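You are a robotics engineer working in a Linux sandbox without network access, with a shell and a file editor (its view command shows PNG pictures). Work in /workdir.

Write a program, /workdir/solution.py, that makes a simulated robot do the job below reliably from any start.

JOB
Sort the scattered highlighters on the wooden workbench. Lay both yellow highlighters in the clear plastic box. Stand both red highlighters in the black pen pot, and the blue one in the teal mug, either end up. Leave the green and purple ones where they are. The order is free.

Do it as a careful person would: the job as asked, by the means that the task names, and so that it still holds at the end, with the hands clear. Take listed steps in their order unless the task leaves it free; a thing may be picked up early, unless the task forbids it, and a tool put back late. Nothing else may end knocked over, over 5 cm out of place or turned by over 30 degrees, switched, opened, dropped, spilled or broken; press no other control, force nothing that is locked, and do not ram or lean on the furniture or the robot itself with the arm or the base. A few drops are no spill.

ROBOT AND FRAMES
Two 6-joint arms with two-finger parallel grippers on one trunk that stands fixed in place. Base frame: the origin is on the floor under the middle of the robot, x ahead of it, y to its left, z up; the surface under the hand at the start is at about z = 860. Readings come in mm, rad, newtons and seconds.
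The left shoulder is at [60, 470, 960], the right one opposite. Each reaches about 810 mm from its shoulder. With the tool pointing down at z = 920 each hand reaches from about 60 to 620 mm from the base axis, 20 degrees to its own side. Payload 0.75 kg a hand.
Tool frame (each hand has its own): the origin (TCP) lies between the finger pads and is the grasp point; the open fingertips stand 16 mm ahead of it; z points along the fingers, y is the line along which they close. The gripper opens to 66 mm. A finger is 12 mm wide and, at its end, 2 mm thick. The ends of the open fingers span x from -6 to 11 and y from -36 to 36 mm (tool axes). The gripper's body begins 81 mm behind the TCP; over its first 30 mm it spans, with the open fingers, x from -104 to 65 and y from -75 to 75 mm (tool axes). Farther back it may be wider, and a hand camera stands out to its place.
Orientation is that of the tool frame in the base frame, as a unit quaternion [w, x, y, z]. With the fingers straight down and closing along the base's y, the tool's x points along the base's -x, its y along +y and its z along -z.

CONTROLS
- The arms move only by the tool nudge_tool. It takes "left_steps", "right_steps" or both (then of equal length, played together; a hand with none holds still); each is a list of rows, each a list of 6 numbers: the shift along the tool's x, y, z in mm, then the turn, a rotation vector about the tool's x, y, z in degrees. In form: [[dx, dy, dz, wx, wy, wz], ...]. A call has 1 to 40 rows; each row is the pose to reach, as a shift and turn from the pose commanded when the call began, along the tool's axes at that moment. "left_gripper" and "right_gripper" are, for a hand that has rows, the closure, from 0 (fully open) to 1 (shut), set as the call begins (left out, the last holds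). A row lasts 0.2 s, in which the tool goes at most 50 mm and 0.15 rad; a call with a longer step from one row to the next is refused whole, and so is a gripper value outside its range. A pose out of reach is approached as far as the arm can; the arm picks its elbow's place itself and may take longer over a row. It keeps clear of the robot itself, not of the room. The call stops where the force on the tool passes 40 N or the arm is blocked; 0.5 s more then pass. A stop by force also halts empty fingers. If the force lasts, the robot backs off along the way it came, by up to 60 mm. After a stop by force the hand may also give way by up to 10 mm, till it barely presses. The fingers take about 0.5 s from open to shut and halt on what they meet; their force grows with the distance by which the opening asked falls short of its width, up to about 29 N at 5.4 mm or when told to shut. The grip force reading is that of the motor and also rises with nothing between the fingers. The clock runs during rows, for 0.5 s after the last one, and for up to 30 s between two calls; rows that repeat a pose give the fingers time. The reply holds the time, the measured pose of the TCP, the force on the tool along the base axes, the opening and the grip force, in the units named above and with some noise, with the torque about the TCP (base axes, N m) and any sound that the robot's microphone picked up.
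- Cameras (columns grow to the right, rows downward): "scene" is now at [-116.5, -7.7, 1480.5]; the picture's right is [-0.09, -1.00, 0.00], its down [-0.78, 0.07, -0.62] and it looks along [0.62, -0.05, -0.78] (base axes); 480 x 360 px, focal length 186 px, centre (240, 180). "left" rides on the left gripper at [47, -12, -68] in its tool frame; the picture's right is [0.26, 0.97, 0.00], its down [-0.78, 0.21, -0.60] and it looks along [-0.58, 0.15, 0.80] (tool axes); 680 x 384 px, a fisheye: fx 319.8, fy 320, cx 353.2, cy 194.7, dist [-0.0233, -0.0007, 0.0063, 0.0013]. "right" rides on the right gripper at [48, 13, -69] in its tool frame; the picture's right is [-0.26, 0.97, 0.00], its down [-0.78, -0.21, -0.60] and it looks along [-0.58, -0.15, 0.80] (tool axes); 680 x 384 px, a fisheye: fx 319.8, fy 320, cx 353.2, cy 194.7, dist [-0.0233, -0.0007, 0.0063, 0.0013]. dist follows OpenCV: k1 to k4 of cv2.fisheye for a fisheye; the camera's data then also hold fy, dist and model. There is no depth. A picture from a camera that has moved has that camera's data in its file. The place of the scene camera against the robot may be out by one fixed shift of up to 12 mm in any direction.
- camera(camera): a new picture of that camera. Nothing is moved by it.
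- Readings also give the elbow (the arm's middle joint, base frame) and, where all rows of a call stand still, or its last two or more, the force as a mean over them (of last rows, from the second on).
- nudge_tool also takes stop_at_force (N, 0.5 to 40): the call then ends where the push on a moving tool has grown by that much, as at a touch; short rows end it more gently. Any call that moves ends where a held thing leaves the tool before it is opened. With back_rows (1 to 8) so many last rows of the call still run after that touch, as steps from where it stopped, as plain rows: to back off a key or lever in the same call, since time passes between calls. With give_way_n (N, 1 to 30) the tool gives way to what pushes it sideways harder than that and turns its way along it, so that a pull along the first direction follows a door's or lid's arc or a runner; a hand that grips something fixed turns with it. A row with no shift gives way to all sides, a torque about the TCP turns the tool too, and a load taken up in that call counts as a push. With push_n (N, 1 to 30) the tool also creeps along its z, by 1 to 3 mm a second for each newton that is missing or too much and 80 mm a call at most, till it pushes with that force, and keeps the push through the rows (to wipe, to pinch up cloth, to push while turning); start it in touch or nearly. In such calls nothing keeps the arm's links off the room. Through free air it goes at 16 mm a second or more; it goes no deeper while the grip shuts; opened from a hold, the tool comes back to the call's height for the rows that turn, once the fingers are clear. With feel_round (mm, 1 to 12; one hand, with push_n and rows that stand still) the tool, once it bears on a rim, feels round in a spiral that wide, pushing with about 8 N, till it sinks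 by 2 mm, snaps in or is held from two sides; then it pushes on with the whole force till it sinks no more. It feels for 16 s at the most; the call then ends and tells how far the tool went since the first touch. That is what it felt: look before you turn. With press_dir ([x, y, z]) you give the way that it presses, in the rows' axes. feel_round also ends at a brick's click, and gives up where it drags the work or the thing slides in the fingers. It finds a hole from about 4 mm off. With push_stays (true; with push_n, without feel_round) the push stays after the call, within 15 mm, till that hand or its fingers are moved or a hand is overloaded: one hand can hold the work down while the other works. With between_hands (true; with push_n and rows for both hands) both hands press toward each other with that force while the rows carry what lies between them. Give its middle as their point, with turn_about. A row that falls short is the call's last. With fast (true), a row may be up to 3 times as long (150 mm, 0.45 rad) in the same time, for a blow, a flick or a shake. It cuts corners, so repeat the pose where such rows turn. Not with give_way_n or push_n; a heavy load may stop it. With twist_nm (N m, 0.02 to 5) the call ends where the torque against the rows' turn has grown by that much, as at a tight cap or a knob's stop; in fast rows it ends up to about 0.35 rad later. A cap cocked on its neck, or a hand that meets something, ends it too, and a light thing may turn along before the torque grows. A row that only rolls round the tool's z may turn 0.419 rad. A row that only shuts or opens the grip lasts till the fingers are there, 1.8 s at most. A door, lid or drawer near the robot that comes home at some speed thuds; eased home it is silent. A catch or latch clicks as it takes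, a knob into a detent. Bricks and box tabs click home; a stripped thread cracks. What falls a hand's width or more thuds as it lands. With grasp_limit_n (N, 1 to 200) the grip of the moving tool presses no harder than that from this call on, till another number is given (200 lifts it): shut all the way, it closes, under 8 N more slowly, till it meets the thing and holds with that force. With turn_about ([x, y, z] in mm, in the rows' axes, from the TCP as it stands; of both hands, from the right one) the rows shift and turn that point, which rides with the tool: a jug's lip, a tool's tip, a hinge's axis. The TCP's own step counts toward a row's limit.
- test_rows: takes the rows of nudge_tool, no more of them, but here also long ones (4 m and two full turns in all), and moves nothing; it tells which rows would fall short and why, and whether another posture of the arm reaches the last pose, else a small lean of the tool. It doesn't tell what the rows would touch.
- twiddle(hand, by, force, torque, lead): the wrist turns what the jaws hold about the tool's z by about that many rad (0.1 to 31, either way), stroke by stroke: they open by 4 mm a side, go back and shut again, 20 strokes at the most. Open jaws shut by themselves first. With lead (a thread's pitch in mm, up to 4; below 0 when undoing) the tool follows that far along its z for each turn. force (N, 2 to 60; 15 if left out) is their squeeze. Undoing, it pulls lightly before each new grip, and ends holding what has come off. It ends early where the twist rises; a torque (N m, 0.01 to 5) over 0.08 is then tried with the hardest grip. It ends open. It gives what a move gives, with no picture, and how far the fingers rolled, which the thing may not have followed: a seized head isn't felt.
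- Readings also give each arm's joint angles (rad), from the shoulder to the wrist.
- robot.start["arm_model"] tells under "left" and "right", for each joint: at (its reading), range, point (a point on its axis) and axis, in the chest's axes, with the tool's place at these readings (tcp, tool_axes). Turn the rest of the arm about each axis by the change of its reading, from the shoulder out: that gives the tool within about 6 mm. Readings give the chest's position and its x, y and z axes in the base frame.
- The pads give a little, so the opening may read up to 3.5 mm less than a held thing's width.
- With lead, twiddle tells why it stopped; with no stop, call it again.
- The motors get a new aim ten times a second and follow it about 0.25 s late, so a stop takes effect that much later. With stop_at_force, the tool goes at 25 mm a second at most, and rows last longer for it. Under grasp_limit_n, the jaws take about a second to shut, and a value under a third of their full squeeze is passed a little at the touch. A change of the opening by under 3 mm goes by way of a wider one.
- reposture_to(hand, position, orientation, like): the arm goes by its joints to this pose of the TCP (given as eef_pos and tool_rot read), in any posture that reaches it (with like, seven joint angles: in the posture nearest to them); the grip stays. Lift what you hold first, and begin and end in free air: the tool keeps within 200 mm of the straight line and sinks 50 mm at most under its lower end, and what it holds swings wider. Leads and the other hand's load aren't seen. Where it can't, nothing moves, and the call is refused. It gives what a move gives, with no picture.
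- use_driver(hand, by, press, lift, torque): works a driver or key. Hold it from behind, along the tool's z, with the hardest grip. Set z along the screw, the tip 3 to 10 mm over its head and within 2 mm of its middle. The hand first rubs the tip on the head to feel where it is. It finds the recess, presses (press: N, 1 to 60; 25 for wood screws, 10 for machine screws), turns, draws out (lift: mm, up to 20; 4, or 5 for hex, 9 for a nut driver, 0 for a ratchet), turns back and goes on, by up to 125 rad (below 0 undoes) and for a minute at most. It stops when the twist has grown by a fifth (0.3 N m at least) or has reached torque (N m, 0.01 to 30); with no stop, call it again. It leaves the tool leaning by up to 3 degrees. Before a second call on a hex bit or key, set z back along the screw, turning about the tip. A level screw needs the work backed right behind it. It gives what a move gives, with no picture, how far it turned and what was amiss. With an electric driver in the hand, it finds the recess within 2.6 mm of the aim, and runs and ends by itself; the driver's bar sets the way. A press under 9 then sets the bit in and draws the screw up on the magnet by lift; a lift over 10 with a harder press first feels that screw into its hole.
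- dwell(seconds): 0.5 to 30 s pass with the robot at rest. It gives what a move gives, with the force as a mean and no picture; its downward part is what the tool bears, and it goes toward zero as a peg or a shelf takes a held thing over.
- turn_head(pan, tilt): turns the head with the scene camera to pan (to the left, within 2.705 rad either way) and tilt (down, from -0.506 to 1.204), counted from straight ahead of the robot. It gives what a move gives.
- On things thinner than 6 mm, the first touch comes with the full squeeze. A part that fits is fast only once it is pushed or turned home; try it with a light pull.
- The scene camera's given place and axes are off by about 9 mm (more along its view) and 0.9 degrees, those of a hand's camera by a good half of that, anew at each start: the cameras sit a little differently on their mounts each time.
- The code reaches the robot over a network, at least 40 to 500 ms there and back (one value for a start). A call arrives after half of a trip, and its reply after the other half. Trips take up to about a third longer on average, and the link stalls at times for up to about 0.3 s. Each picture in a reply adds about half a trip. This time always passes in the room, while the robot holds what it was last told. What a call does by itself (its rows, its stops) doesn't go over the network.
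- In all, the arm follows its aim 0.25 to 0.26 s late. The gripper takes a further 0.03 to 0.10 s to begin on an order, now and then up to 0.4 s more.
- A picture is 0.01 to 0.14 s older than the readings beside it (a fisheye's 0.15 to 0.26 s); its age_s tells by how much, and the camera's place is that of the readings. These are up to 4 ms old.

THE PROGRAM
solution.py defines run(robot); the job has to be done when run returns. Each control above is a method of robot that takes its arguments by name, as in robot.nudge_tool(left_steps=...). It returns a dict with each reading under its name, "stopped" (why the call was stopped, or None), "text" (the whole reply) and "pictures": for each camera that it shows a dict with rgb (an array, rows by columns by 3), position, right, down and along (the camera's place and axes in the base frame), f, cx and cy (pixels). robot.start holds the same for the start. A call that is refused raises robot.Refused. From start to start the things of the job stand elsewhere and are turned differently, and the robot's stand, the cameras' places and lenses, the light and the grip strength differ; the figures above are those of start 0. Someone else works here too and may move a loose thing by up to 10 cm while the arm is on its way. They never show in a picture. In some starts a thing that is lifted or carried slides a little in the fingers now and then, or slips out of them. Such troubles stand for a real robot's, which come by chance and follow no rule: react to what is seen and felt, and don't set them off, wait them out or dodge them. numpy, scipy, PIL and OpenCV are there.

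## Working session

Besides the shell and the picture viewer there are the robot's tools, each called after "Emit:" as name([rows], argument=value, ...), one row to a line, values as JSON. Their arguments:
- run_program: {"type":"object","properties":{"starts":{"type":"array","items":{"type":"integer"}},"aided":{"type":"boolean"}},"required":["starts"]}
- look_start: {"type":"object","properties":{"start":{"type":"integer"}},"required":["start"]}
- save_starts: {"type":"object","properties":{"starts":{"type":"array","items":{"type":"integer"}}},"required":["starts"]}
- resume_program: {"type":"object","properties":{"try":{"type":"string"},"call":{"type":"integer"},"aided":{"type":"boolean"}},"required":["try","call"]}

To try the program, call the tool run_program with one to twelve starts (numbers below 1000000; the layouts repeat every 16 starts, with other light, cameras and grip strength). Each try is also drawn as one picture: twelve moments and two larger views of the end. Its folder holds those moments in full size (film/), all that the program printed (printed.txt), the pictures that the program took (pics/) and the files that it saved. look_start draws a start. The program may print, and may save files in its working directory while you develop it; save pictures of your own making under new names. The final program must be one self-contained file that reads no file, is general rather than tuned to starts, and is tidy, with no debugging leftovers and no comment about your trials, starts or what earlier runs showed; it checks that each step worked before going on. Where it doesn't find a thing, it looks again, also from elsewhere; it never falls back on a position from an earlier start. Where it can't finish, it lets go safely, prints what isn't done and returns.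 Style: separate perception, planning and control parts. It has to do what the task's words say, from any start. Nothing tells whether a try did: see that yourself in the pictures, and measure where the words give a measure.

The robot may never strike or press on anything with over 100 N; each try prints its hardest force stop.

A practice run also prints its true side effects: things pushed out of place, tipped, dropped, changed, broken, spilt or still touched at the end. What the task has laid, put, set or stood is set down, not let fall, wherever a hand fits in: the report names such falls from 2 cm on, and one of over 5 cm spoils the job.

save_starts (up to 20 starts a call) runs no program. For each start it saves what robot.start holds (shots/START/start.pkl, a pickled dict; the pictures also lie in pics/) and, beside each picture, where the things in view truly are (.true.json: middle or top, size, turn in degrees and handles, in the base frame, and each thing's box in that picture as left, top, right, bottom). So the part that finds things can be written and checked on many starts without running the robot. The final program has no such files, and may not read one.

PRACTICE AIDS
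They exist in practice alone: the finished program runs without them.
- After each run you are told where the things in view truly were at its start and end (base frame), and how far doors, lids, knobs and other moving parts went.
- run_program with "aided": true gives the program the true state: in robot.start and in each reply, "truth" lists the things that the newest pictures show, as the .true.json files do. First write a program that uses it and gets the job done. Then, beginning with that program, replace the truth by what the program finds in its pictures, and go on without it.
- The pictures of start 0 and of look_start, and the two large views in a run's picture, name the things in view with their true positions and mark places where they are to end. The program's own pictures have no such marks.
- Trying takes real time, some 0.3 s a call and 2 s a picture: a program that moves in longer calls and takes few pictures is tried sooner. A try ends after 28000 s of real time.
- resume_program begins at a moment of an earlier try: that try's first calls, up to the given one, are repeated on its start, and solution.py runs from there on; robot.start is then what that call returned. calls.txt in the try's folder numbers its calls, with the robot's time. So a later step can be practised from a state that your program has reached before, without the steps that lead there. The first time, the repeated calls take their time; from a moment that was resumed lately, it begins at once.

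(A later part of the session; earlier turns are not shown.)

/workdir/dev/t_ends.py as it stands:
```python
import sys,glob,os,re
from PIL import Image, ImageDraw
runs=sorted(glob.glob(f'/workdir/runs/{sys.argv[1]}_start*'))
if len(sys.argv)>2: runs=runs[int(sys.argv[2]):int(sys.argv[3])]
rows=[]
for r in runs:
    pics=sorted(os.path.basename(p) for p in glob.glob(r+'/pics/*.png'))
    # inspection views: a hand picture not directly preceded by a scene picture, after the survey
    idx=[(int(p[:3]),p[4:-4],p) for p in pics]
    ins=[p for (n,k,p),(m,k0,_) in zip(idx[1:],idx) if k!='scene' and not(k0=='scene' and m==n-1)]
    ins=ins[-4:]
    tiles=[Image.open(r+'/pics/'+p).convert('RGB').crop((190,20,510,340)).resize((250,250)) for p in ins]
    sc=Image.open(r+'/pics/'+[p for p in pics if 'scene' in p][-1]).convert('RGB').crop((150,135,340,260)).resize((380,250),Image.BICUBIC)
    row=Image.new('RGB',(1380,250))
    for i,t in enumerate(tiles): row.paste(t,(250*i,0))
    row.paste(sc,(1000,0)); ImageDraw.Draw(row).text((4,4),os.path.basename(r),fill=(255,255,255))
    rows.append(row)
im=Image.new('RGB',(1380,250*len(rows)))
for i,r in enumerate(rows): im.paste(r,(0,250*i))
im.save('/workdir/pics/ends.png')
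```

View /workdir/pics/ends.png

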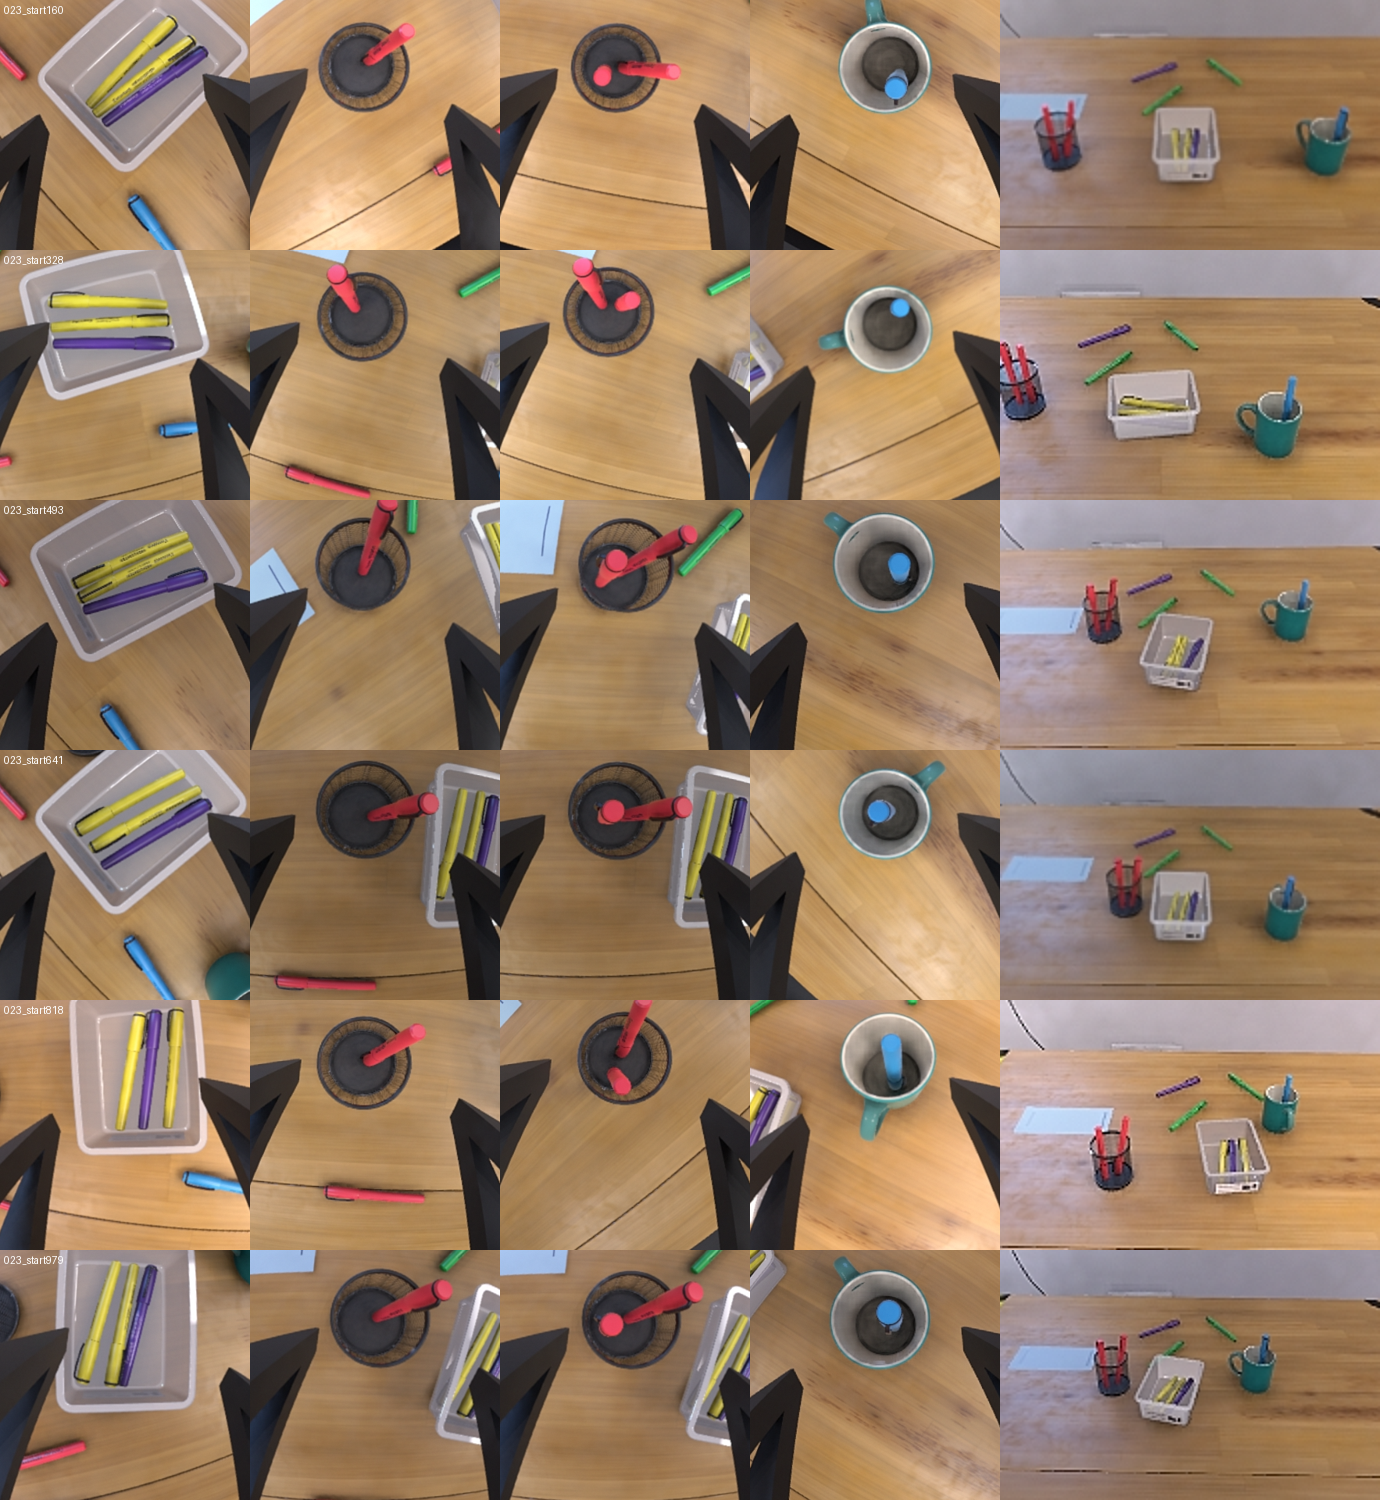

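Emit:
run_program(starts=[20484,73109,131078,250007,319993,480010,555563,640012,777774,912351])

```text
start 20484: the program ran to its end; ended at 522 s after 217 calls; force stops 0; side effects: none; picture: runs/024_start20484/film.png
truly, at the start (base frame, mm): highlighter middle [376.0, -66.0, 867.0], turned 5.0 degrees; plastic box middle [553.0, -45.0, 893.0], turned -91.0 degrees; highlighter middle [303.0, -76.0, 867.0], turned 5.0 degrees; highlighter middle [344.0, 124.0, 867.0], turned -5.0 degrees; pen pot middle [530.0, 226.0, 909.0], turned -109.0 degrees; highlighter middle [425.0, 114.0, 867.0], turned 5.0 degrees; highlighter middle [420.0, -226.0, 867.0], turned -10.0 degrees; mug middle [574.0, -370.0, 907.0], turned -164.0 degrees; highlighter cap middle [296.0, -21.0, 870.0], turned 5.0 degrees; highlighter cap middle [373.0, -10.0, 870.0], turned 5.0 degrees; highlighter cap middle [347.0, 180.0, 870.0], turned -5.0 degrees; highlighter cap middle [427.0, -171.0, 870.0], turned -10.0 degrees; highlighter cap middle [423.0, 170.0, 870.0], turned 5.0 degrees; highlighter middle [545.0, -58.0, 871.0], turned -103.0 degrees; highlighter cap middle [600.0, -68.0, 874.0], turned -103.0 degrees
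truly, at the end (base frame, mm): highlighter middle [541.0, -22.0, 871.0], turned -97.0 degrees; plastic box middle [550.0, -49.0, 893.0], turned -90.0 degrees; highlighter middle [543.0, -63.0, 871.0], turned 86.0 degrees; pen pot middle [530.0, 226.0, 909.0], turned -109.0 degrees; highlighter middle [537.0, 200.0, 943.0], turned -13.0 degrees; highlighter middle [590.0, -374.0, 947.0], turned -148.0 degrees; mug middle [574.0, -370.0, 907.0], turned -164.0 degrees; highlighter cap middle [537.0, 237.0, 984.0], turned 145.0 degrees; highlighter cap middle [532.0, 212.0, 889.0], turned -13.0 degrees
Done: all five highlighters have been seen in their containers.

start 73109: the program ran to its end; ended at 494 s after 223 calls; force stops 0; side effects: none; picture: runs/024_start73109/film.png
truly, at the start (base frame, mm): highlighter middle [376.0, -16.0, 867.0], turned 5.0 degrees; plastic box middle [558.0, -7.0, 893.0], turned 92.0 degrees; highlighter middle [303.0, -26.0, 867.0], turned 5.0 degrees; highlighter middle [344.0, 174.0, 867.0], turned -5.0 degrees; pen pot middle [609.0, 209.0, 909.0], turned -178.0 degrees; highlighter middle [425.0, 164.0, 867.0], turned 5.0 degrees; highlighter middle [420.0, -176.0, 867.0], turned -10.0 degrees; mug middle [635.0, -223.0, 907.0], turned 90.0 degrees; highlighter cap middle [296.0, 29.0, 870.0], turned 5.0 degrees; highlighter cap middle [373.0, 40.0, 870.0], turned 5.0 degrees; highlighter cap middle [347.0, 230.0, 870.0], turned -5.0 degrees; highlighter cap middle [427.0, -121.0, 870.0], turned -10.0 degrees; highlighter cap middle [423.0, 220.0, 870.0], turned 5.0 degrees; highlighter cap middle [510.0, 14.0, 874.0], turned 80.0 degrees; highlighter middle [565.0, 7.0, 871.0], turned 80.0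 degrees
truly, at the end (base frame, mm): highlighter middle [563.0, -23.0, 871.0], turned 75.0 degrees; plastic box middle [558.0, 2.0, 893.0], turned 88.0 degrees; highlighter middle [563.0, 0.0, 871.0], turned 72.0 degrees; highlighter middle [604.0, 217.0, 928.0], turned 178.0 degrees; pen pot middle [609.0, 209.0, 909.0], turned -178.0 degrees; highlighter middle [614.0, 188.0, 928.0], turned -115.0 degrees; highlighter middle [634.0, -245.0, 947.0], turned -158.0 degrees; mug middle [635.0, -223.0, 907.0], turned 90.0 degrees; highlighter cap middle [604.0, 220.0, 984.0], turned 178.0 degrees
Done: all five highlighters have been seen in their containers.

start 131078: the program ran to its end; ended at 541 s after 219 calls; force stops 0; side effects: none; picture: runs/024_start131078/film.png
truly, at the start (base frame, mm): highlighter middle [376.0, -66.0, 867.0], turned 5.0 degrees; plastic box middle [525.0, -40.0, 893.0], turned -86.0 degrees; highlighter middle [303.0, -76.0, 867.0], turned 5.0 degrees; highlighter middle [344.0, 124.0, 867.0], turned -5.0 degrees; pen pot middle [542.0, 139.0, 909.0], turned 5.0 degrees; highlighter middle [425.0, 114.0, 867.0], turned 5.0 degrees; highlighter middle [420.0, -226.0, 867.0], turned -10.0 degrees; mug middle [536.0, -285.0, 907.0], turned 136.0 degrees; highlighter cap middle [296.0, -21.0, 870.0], turned 5.0 degrees; highlighter cap middle [373.0, -10.0, 870.0], turned 5.0 degrees; highlighter cap middle [427.0, -171.0, 870.0], turned -10.0 degrees; highlighter cap middle [347.0, 180.0, 870.0], turned -5.0 degrees; highlighter cap middle [423.0, 170.0, 870.0], turned 5.0 degrees; highlighter middle [518.0, -54.0, 871.0], turned -99.0 degrees; highlighter cap middle [574.0, -60.0, 874.0], turned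 -99.0 degrees
truly, at the end (base frame, mm): highlighter middle [515.0, -15.0, 871.0], turned 86.0 degrees; plastic box middle [524.0, -38.0, 893.0], turned -87.0 degrees; highlighter middle [515.0, -60.0, 871.0], turned -96.0 degrees; highlighter middle [539.0, 151.0, 928.0], turned 157.0 degrees; pen pot middle [542.0, 139.0, 909.0], turned 5.0 degrees; highlighter middle [548.0, 118.0, 928.0], turned -121.0 degrees; highlighter middle [544.0, -305.0, 931.0], turned -57.0 degrees; mug middle [536.0, -284.0, 907.0], turned 136.0 degrees; highlighter cap middle [542.0, -306.0, 987.0], turned -57.0 degrees; highlighter cap middle [540.0, 153.0, 984.0], turned 157.0 degrees; highlighter cap middle [548.0, 108.0, 983.0], turned -121.0 degrees
Done: all five highlighters have been seen in their containers.

start 250007: the program ran to its end; ended at 514 s after 215 calls; force stops 0; side effects: none; picture: runs/024_start250007/film.png
truly, at the start (base frame, mm): highlighter middle [376.0, -16.0, 867.0], turned 5.0 degrees; plastic box middle [523.0, -7.0, 893.0], turned -1.0 degrees; highlighter middle [303.0, -26.0, 867.0], turned 5.0 degrees; highlighter middle [344.0, 174.0, 867.0], turned -5.0 degrees; pen pot middle [525.0, 162.0, 909.0], turned 2.0 degrees; highlighter middle [425.0, 164.0, 867.0], turned 5.0 degrees; highlighter middle [420.0, -176.0, 867.0], turned -10.0 degrees; mug middle [542.0, -222.0, 907.0], turned 133.0 degrees; highlighter cap middle [296.0, 29.0, 870.0], turned 5.0 degrees; highlighter cap middle [347.0, 230.0, 870.0], turned -5.0 degrees; highlighter cap middle [373.0, 40.0, 870.0], turned 5.0 degrees; highlighter cap middle [427.0, -121.0, 870.0], turned -10.0 degrees; highlighter cap middle [423.0, 220.0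, 870.0], turned 5.0 degrees; highlighter middle [536.0, -15.0, 871.0], turned -13.0 degrees; highlighter cap middle [547.0, 40.0, 874.0], turned -13.0 degrees
truly, at the end (base frame, mm): highlighter middle [482.0, -8.0, 871.0], turned 177.0 degrees; plastic box middle [515.0, -5.0, 893.0], turned -4.0 degrees; highlighter middle [549.0, -13.0, 871.0], turned -14.0 degrees; highlighter middle [522.0, 177.0, 928.0], turned 127.0 degrees; pen pot middle [525.0, 162.0, 909.0], turned 2.0 degrees; highlighter middle [527.0, 140.0, 928.0], turned -133.0 degrees; highlighter middle [552.0, -249.0, 931.0], turned -65.0 degrees; mug middle [542.0, -222.0, 907.0], turned 134.0 degrees; highlighter cap middle [550.0, -250.0, 987.0], turned -65.0 degrees; highlighter cap middle [524.0, 178.0, 984.0], turned 127.0 degrees; highlighter cap middle [529.0, 131.0, 983.0], turned -133.0 degrees
Done: all five highlighters have been seen in their containers.

start 319993: the program ran to its end; ended at 482 s after 223 calls; force stops 0; side effects: none; picture: runs/024_start319993/film.png
truly, at the start (base frame, mm): highlighter middle [376.0, -16.0, 867.0], turned 5.0 degrees; plastic box middle [545.0, -79.0, 893.0], turned 1.0 degrees; highlighter middle [303.0, -26.0, 867.0], turned 5.0 degrees; highlighter middle [344.0, 174.0, 867.0], turned -5.0 degrees; pen pot middle [533.0, 256.0, 909.0], turned 81.0 degrees; highlighter middle [425.0, 164.0, 867.0], turned 5.0 degrees; highlighter middle [420.0, -176.0, 867.0], turned -10.0 degrees; mug middle [612.0, -295.0, 907.0], turned -116.0 degrees; highlighter cap middle [296.0, 29.0, 870.0], turned 5.0 degrees; highlighter cap middle [373.0, 40.0, 870.0], turned 5.0 degrees; highlighter cap middle [347.0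, 230.0, 870.0], turned -5.0 degrees; highlighter cap middle [427.0, -121.0, 870.0], turned -10.0 degrees; highlighter cap middle [423.0, 220.0, 870.0], turned 5.0 degrees; highlighter middle [559.0, -86.0, 871.0], turned -12.0 degrees; highlighter cap middle [567.0, -31.0, 874.0], turned -12.0 degrees
truly, at the end (base frame, mm): plastic box middle [544.0, -80.0, 893.0], turned -2.0 degrees; highlighter middle [577.0, -91.0, 871.0], turned -12.0 degrees; highlighter middle [537.0, 264.0, 944.0], turned 42.0 degrees; pen pot middle [533.0, 256.0, 909.0], turned 81.0 degrees; highlighter middle [530.0, 230.0, 943.0], turned -61.0 degrees; highlighter middle [629.0, -282.0, 947.0], turned 84.0 degrees; mug middle [612.0, -295.0, 907.0], turned -116.0 degrees; highlighter cap middle [529.0, 243.0, 889.0], turned -61.0 degrees; highlighter cap middle [536.0, 266.0, 888.0], turned 42.0 degrees
Done: all five highlighters have been seen in their containers.

start 480010: the program ran to its end; ended at 440 s after 216 calls; force stops 0; side effects: none; picture: runs/024_start480010/film.png
truly, at the start (base frame, mm): highlighter middle [376.0, -16.0, 867.0], turned 5.0 degrees; plastic box middle [550.0, -39.0, 893.0], turned -1.0 degrees; highlighter middle [303.0, -26.0, 867.0], turned 5.0 degrees; highlighter middle [344.0, 174.0, 867.0], turned -5.0 degrees; pen pot middle [548.0, 282.0, 909.0], turned -113.0 degrees; highlighter middle [425.0, 164.0, 867.0], turned 5.0 degrees; highlighter middle [420.0, -176.0, 867.0], turned -10.0 degrees; mug middle [642.0, -203.0, 907.0], turned -158.0 degrees; highlighter cap middle [347.0, 230.0, 870.0], turned -5.0 degrees; highlighter cap middle [423.0, 220.0, 870.0], turned 5.0 degrees; highlighter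 cap middle [296.0, 29.0, 870.0], turned 5.0 degrees; highlighter cap middle [373.0, 40.0, 870.0], turned 5.0 degrees; highlighter cap middle [427.0, -121.0, 870.0], turned -10.0 degrees; highlighter middle [563.0, -47.0, 871.0], turned -14.0 degrees; highlighter cap middle [574.0, 8.0, 874.0], turned -14.0 degrees
truly, at the end (base frame, mm): highlighter middle [522.0, -44.0, 871.0], turned -19.0 degrees; plastic box middle [550.0, -41.0, 893.0], turned -5.0 degrees; highlighter middle [581.0, -51.0, 871.0], turned -16.0 degrees; highlighter middle [545.0, 296.0, 928.0], turned 153.0 degrees; pen pot middle [548.0, 282.0, 909.0], turned -113.0 degrees; highlighter middle [549.0, 258.0, 928.0], turned -134.0 degrees; highlighter middle [658.0, -212.0, 947.0], turned -134.0 degrees; mug middle [642.0, -203.0, 907.0], turned -158.0 degrees; highlighter cap middle [546.0, 298.0, 984.0], turned 153.0 degrees; highlighter cap middle [550.0, 250.0, 983.0], turned -134.0 degrees
Done: all five highlighters have been seen in their containers.

start 555563: the program ran to its end; ended at 487 s after 222 calls; force stops 0; side effects: none; picture: runs/024_start555563/film.png
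truly, at the start (base frame, mm): highlighter middle [376.0, -16.0, 867.0], turned 5.0 degrees; plastic box middle [532.0, 12.0, 893.0], turned 96.0 degrees; highlighter middle [303.0, -26.0, 867.0], turned 5.0 degrees; highlighter middle [344.0, 174.0, 867.0], turned -5.0 degrees; pen pot middle [557.0, 172.0, 909.0], turned -143.0 degrees; highlighter middle [425.0, 164.0, 867.0], turned 5.0 degrees; highlighter middle [420.0, -176.0, 867.0], turned -10.0 degrees; mug middle [725.0, -169.0, 907.0], turned 6.0 degrees; highlighter cap middle [347.0, 230.0, 870.0], turned -5.0 degrees; highlighter cap middle [423.0, 220.0, 870.0], turned 5.0 degrees; highlighter cap middle [296.0, 29.0, 870.0], turned 5.0 degrees; highlighter cap middle [373.0, 40.0, 870.0], turned 5.0 degrees; highlighter cap middle [427.0, -121.0, 870.0], turned -10.0 degrees; highlighter cap middle [483.0, 30.0, 874.0], turned 83.0 degrees; highlighter middle [538.0, 26.0, 871.0], turned 83.0 degrees
truly, at the end (base frame, mm): highlighter middle [544.0, 14.0, 871.0], turned -105.0 degrees; plastic box middle [533.0, 24.0, 893.0], turned 93.0 degrees; highlighter middle [540.0, -12.0, 871.0], turned 82.0 degrees; pen pot middle [557.0, 172.0, 909.0], turned -143.0 degrees; highlighter middle [557.0, 148.0, 928.0], turned -131.0 degrees; highlighter middle [706.0, -172.0, 947.0], turned -160.0 degrees; mug middle [725.0, -169.0, 907.0], turned 6.0 degrees; highlighter cap middle [555.0, 179.0, 984.0], turned 162.0 degrees; highlighter cap middle [558.0, 139.0, 983.0], turned -131.0 degrees
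Done: all five highlighters have been seen in their containers.

start 640012: the program ran to its end; ended at 532 s after 226 calls; force stops 0; side effects: none; picture: runs/024_start640012/film.png
truly, at the start (base frame, mm): highlighter middle [376.0, -66.0, 867.0], turned 5.0 degrees; plastic box middle [556.0, -53.0, 893.0], turned 89.0 degrees; highlighter middle [303.0, -76.0, 867.0], turned 5.0 degrees; highlighter middle [344.0, 124.0, 867.0], turned -5.0 degrees; pen pot middle [582.0, 83.0, 909.0], turned 148.0 degrees; highlighter middle [425.0, 114.0, 867.0], turned 5.0 degrees; highlighter middle [420.0, -226.0, 867.0], turned -10.0 degrees; mug middle [523.0, -278.0, 907.0], turned -80.0 degrees; highlighter cap middle [296.0, -21.0, 870.0], turned 5.0 degrees; highlighter cap middle [373.0, -10.0, 870.0], turned 5.0 degrees; highlighter cap middle [427.0, -171.0, 870.0], turned -10.0 degrees; highlighter cap middle [347.0, 180.0, 870.0], turned -5.0 degrees; highlighter cap middle [423.0, 170.0, 870.0], turned 5.0 degrees; highlighter cap middle [509.0, -30.0, 874.0], turned 77.0 degrees; highlighter middle [564.0, -40.0, 871.0], turned 77.0 degrees
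truly, at the end (base frame, mm): highlighter middle [545.0, -73.0, 871.0], turned -100.0 degrees; plastic box middle [554.0, -53.0, 893.0], turned 88.0 degrees; highlighter middle [548.0, -21.0, 871.0], turned -87.0 degrees; highlighter middle [592.0, 94.0, 928.0], turned 154.0 degrees; pen pot middle [582.0, 83.0, 909.0], turned 148.0 degrees; highlighter middle [588.0, 61.0, 928.0], turned -113.0 degrees; highlighter middle [517.0, -266.0, 931.0], turned -75.0 degrees; mug middle [523.0, -278.0, 907.0], turned -80.0 degrees; highlighter cap middle [515.0, -267.0, 987.0], turned -75.0 degrees
Done: all five highlighters have been seen in their containers.

start 777774: the program ran to its end; ended at 461 s after 214 calls; force stops 0; side effects: none; picture: runs/024_start777774/film.png
truly, at the start (base frame, mm): highlighter middle [376.0, -66.0, 867.0], turned 5.0 degrees; plastic box middle [564.0, -79.0, 893.0], turned -92.0 degrees; highlighter middle [303.0, -76.0, 867.0], turned 5.0 degrees; highlighter middle [344.0, 124.0, 867.0], turned -5.0 degrees; pen pot middle [538.0, 192.0, 909.0], turned -180.0 degrees; highlighter middle [425.0, 114.0, 867.0], turned 5.0 degrees; highlighter middle [420.0, -226.0, 867.0], turned -10.0 degrees; mug middle [551.0, -316.0, 907.0], turned -83.0 degrees; highlighter cap middle [296.0, -21.0, 870.0], turned 5.0 degrees; highlighter cap middle [347.0, 180.0, 870.0], turned -5.0 degrees; highlighter cap middle [373.0, -10.0, 870.0], turned 5.0 degrees; highlighter cap middle [423.0, 170.0, 870.0], turned 5.0 degrees; highlighter cap middle [427.0, -171.0, 870.0], turned -10.0 degrees; highlighter middle [556.0, -92.0, 871.0], turned -104.0 degrees; highlighter cap middle [611.0, -103.0, 874.0], turned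 -104.0 degrees
truly, at the end (base frame, mm): highlighter middle [560.0, -47.0, 871.0], turned -89.0 degrees; plastic box middle [565.0, -81.0, 893.0], turned -92.0 degrees; highlighter middle [558.0, -70.0, 871.0], turned -96.0 degrees; highlighter middle [534.0, 208.0, 928.0], turned 155.0 degrees; pen pot middle [538.0, 192.0, 909.0], turned -180.0 degrees; highlighter middle [541.0, 166.0, 943.0], turned -31.0 degrees; highlighter middle [544.0, -306.0, 947.0], turned -175.0 degrees; mug middle [551.0, -316.0, 907.0], turned -83.0 degrees; highlighter cap middle [535.0, 210.0, 984.0], turned 155.0 degrees; highlighter cap middle [544.0, -309.0, 891.0], turned -175.0 degrees; highlighter cap middle [540.0, 180.0, 889.0], turned -31.0 degrees
Done: all five highlighters have been seen in their containers.

start 912351: the program ran to its end; ended at 546 s after 219 calls; force stops 0; side effects: none; picture: runs/024_start912351/film.png
truly, at the start (base frame, mm): highlighter middle [376.0, -16.0, 867.0], turned 5.0 degrees; plastic box middle [556.0, -21.0, 893.0], turned 100.0 degrees; highlighter middle [303.0, -26.0, 867.0], turned 5.0 degrees; highlighter middle [344.0, 174.0, 867.0], turned -5.0 degrees; pen pot middle [550.0, 259.0, 909.0], turned 129.0 degrees; highlighter middle [425.0, 164.0, 867.0], turned 5.0 degrees; highlighter middle [420.0, -176.0, 867.0], turned -10.0 degrees; mug middle [540.0, -200.0, 907.0], turned -136.0 degrees; highlighter cap middle [296.0, 29.0, 870.0], turned 5.0 degrees; highlighter cap middle [373.0, 40.0, 870.0], turned 5.0 degrees; highlighter cap middle [347.0, 230.0, 870.0], turned -5.0 degrees; highlighter cap middle [427.0, -121.0, 870.0], turned -10.0 degrees; highlighter cap middle [423.0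, 220.0, 870.0], turned 5.0 degrees; highlighter cap middle [505.0, -7.0, 874.0], turned 88.0 degrees; highlighter middle [561.0, -6.0, 871.0], turned 88.0 degrees
truly, at the end (base frame, mm): highlighter middle [555.0, -43.0, 871.0], turned -88.0 degrees; plastic box middle [558.0, -21.0, 893.0], turned 101.0 degrees; highlighter middle [546.0, 10.0, 871.0], turned -80.0 degrees; highlighter middle [540.0, 265.0, 944.0], turned 62.0 degrees; pen pot middle [550.0, 259.0, 909.0], turned 129.0 degrees; highlighter middle [564.0, 241.0, 928.0], turned -98.0 degrees; highlighter middle [547.0, -193.0, 947.0], turned -133.0 degrees; mug middle [540.0, -200.0, 907.0], turned -136.0 degrees; highlighter cap middle [568.0, 233.0, 983.0], turned -98.0 degrees; highlighter cap middle [538.0, 266.0, 888.0], turned 62.0 degrees; highlighter cap middle [549.0, -194.0, 891.0], turned -133.0 degrees
Done: all five highlighters have been seen in their containers.
```

```bash
cd /workdir/dev; python t_ends.py 024 0 5; cp /workdir/pics/ends.png /workdir/pics/ends_a.png; python t_ends.py 024 5 10; cp /workdir/pics/ends.png /workdir/pics/ends_b.png; cat /workdir/runs/024_*/printed.txt | sort | uniq -c
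```

```text
     10 Done: all five highlighters have been seen in their containers.
```

View /workdir/pics/ends_a.png

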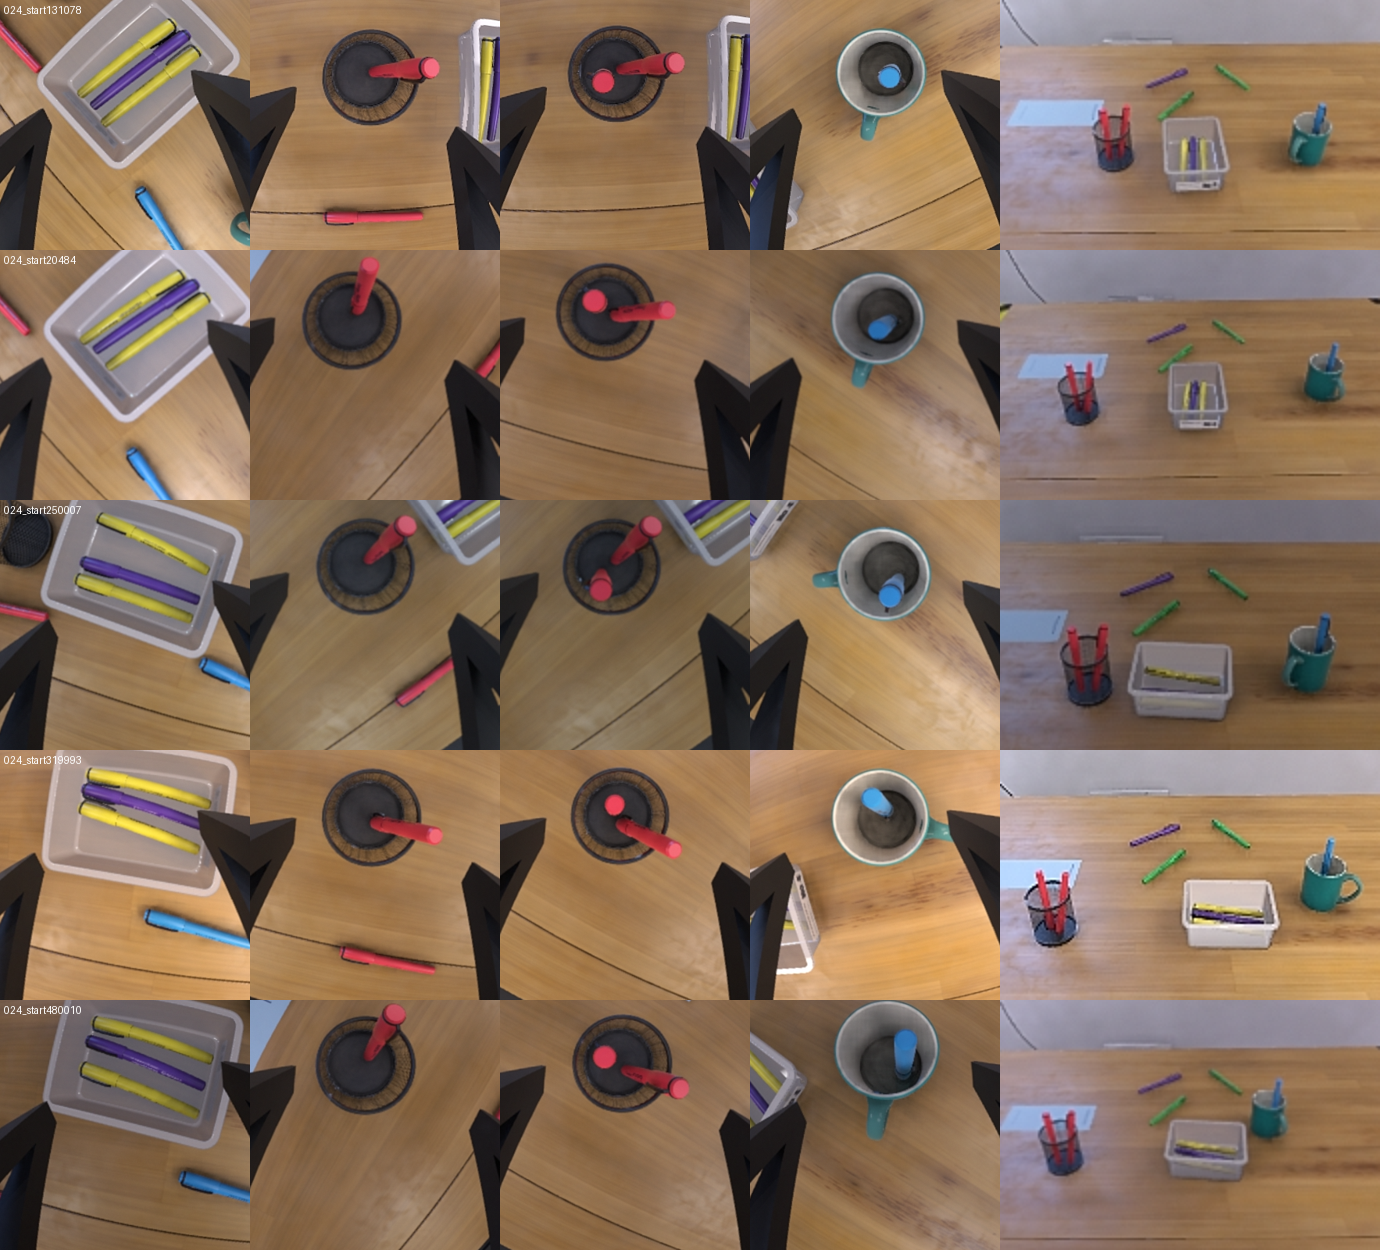

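View /workdir/pics/ends_b.png

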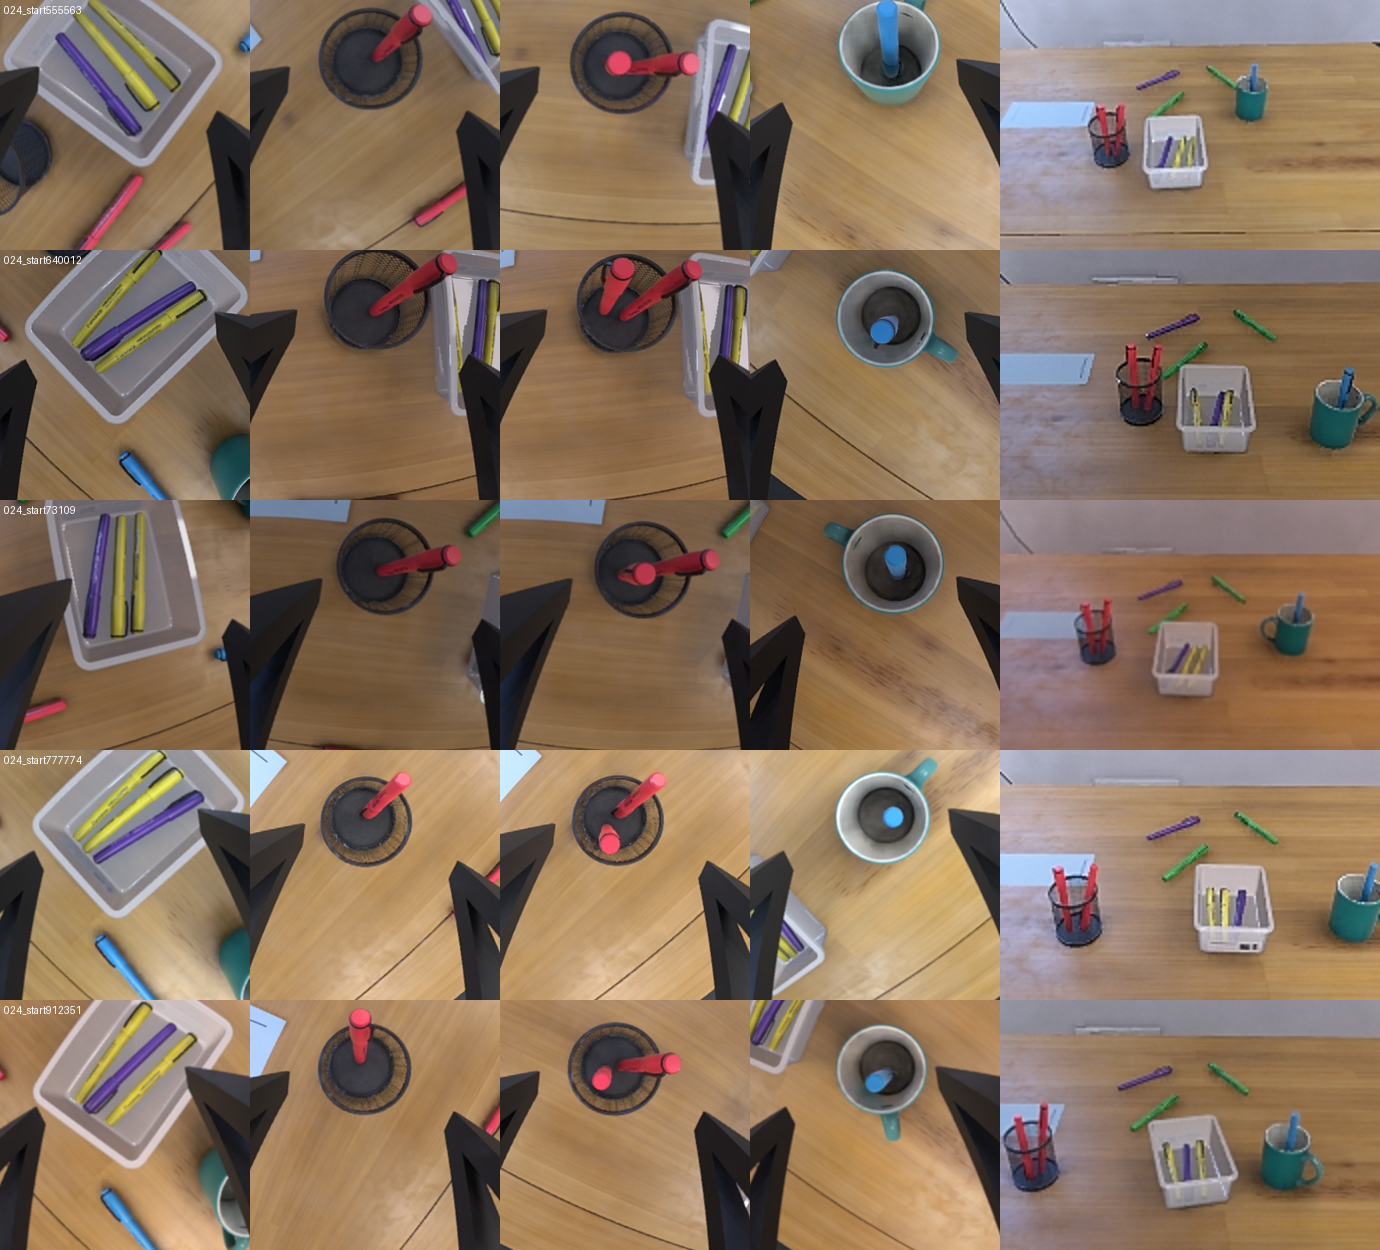

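```bash
cd /workdir; md5sum solution.py runs/023_*/solution.py runs/024_*/solution.py | awk '{print $1}' | sort | uniq -c; grep -nE "^(import|from) " solution.py; grep -nciE "DEV\b|truth|open\(|pickle|\.json|trial|start [0-9]" solution.py
```

```text
     17 fd32eecaa3406c3089d9f796a7c1ac10
10:import itertools
12:import cv2
13:import numpy as np
14:from scipy.optimize import least_squares
15:from scipy.spatial.transform import Rotation
0
```

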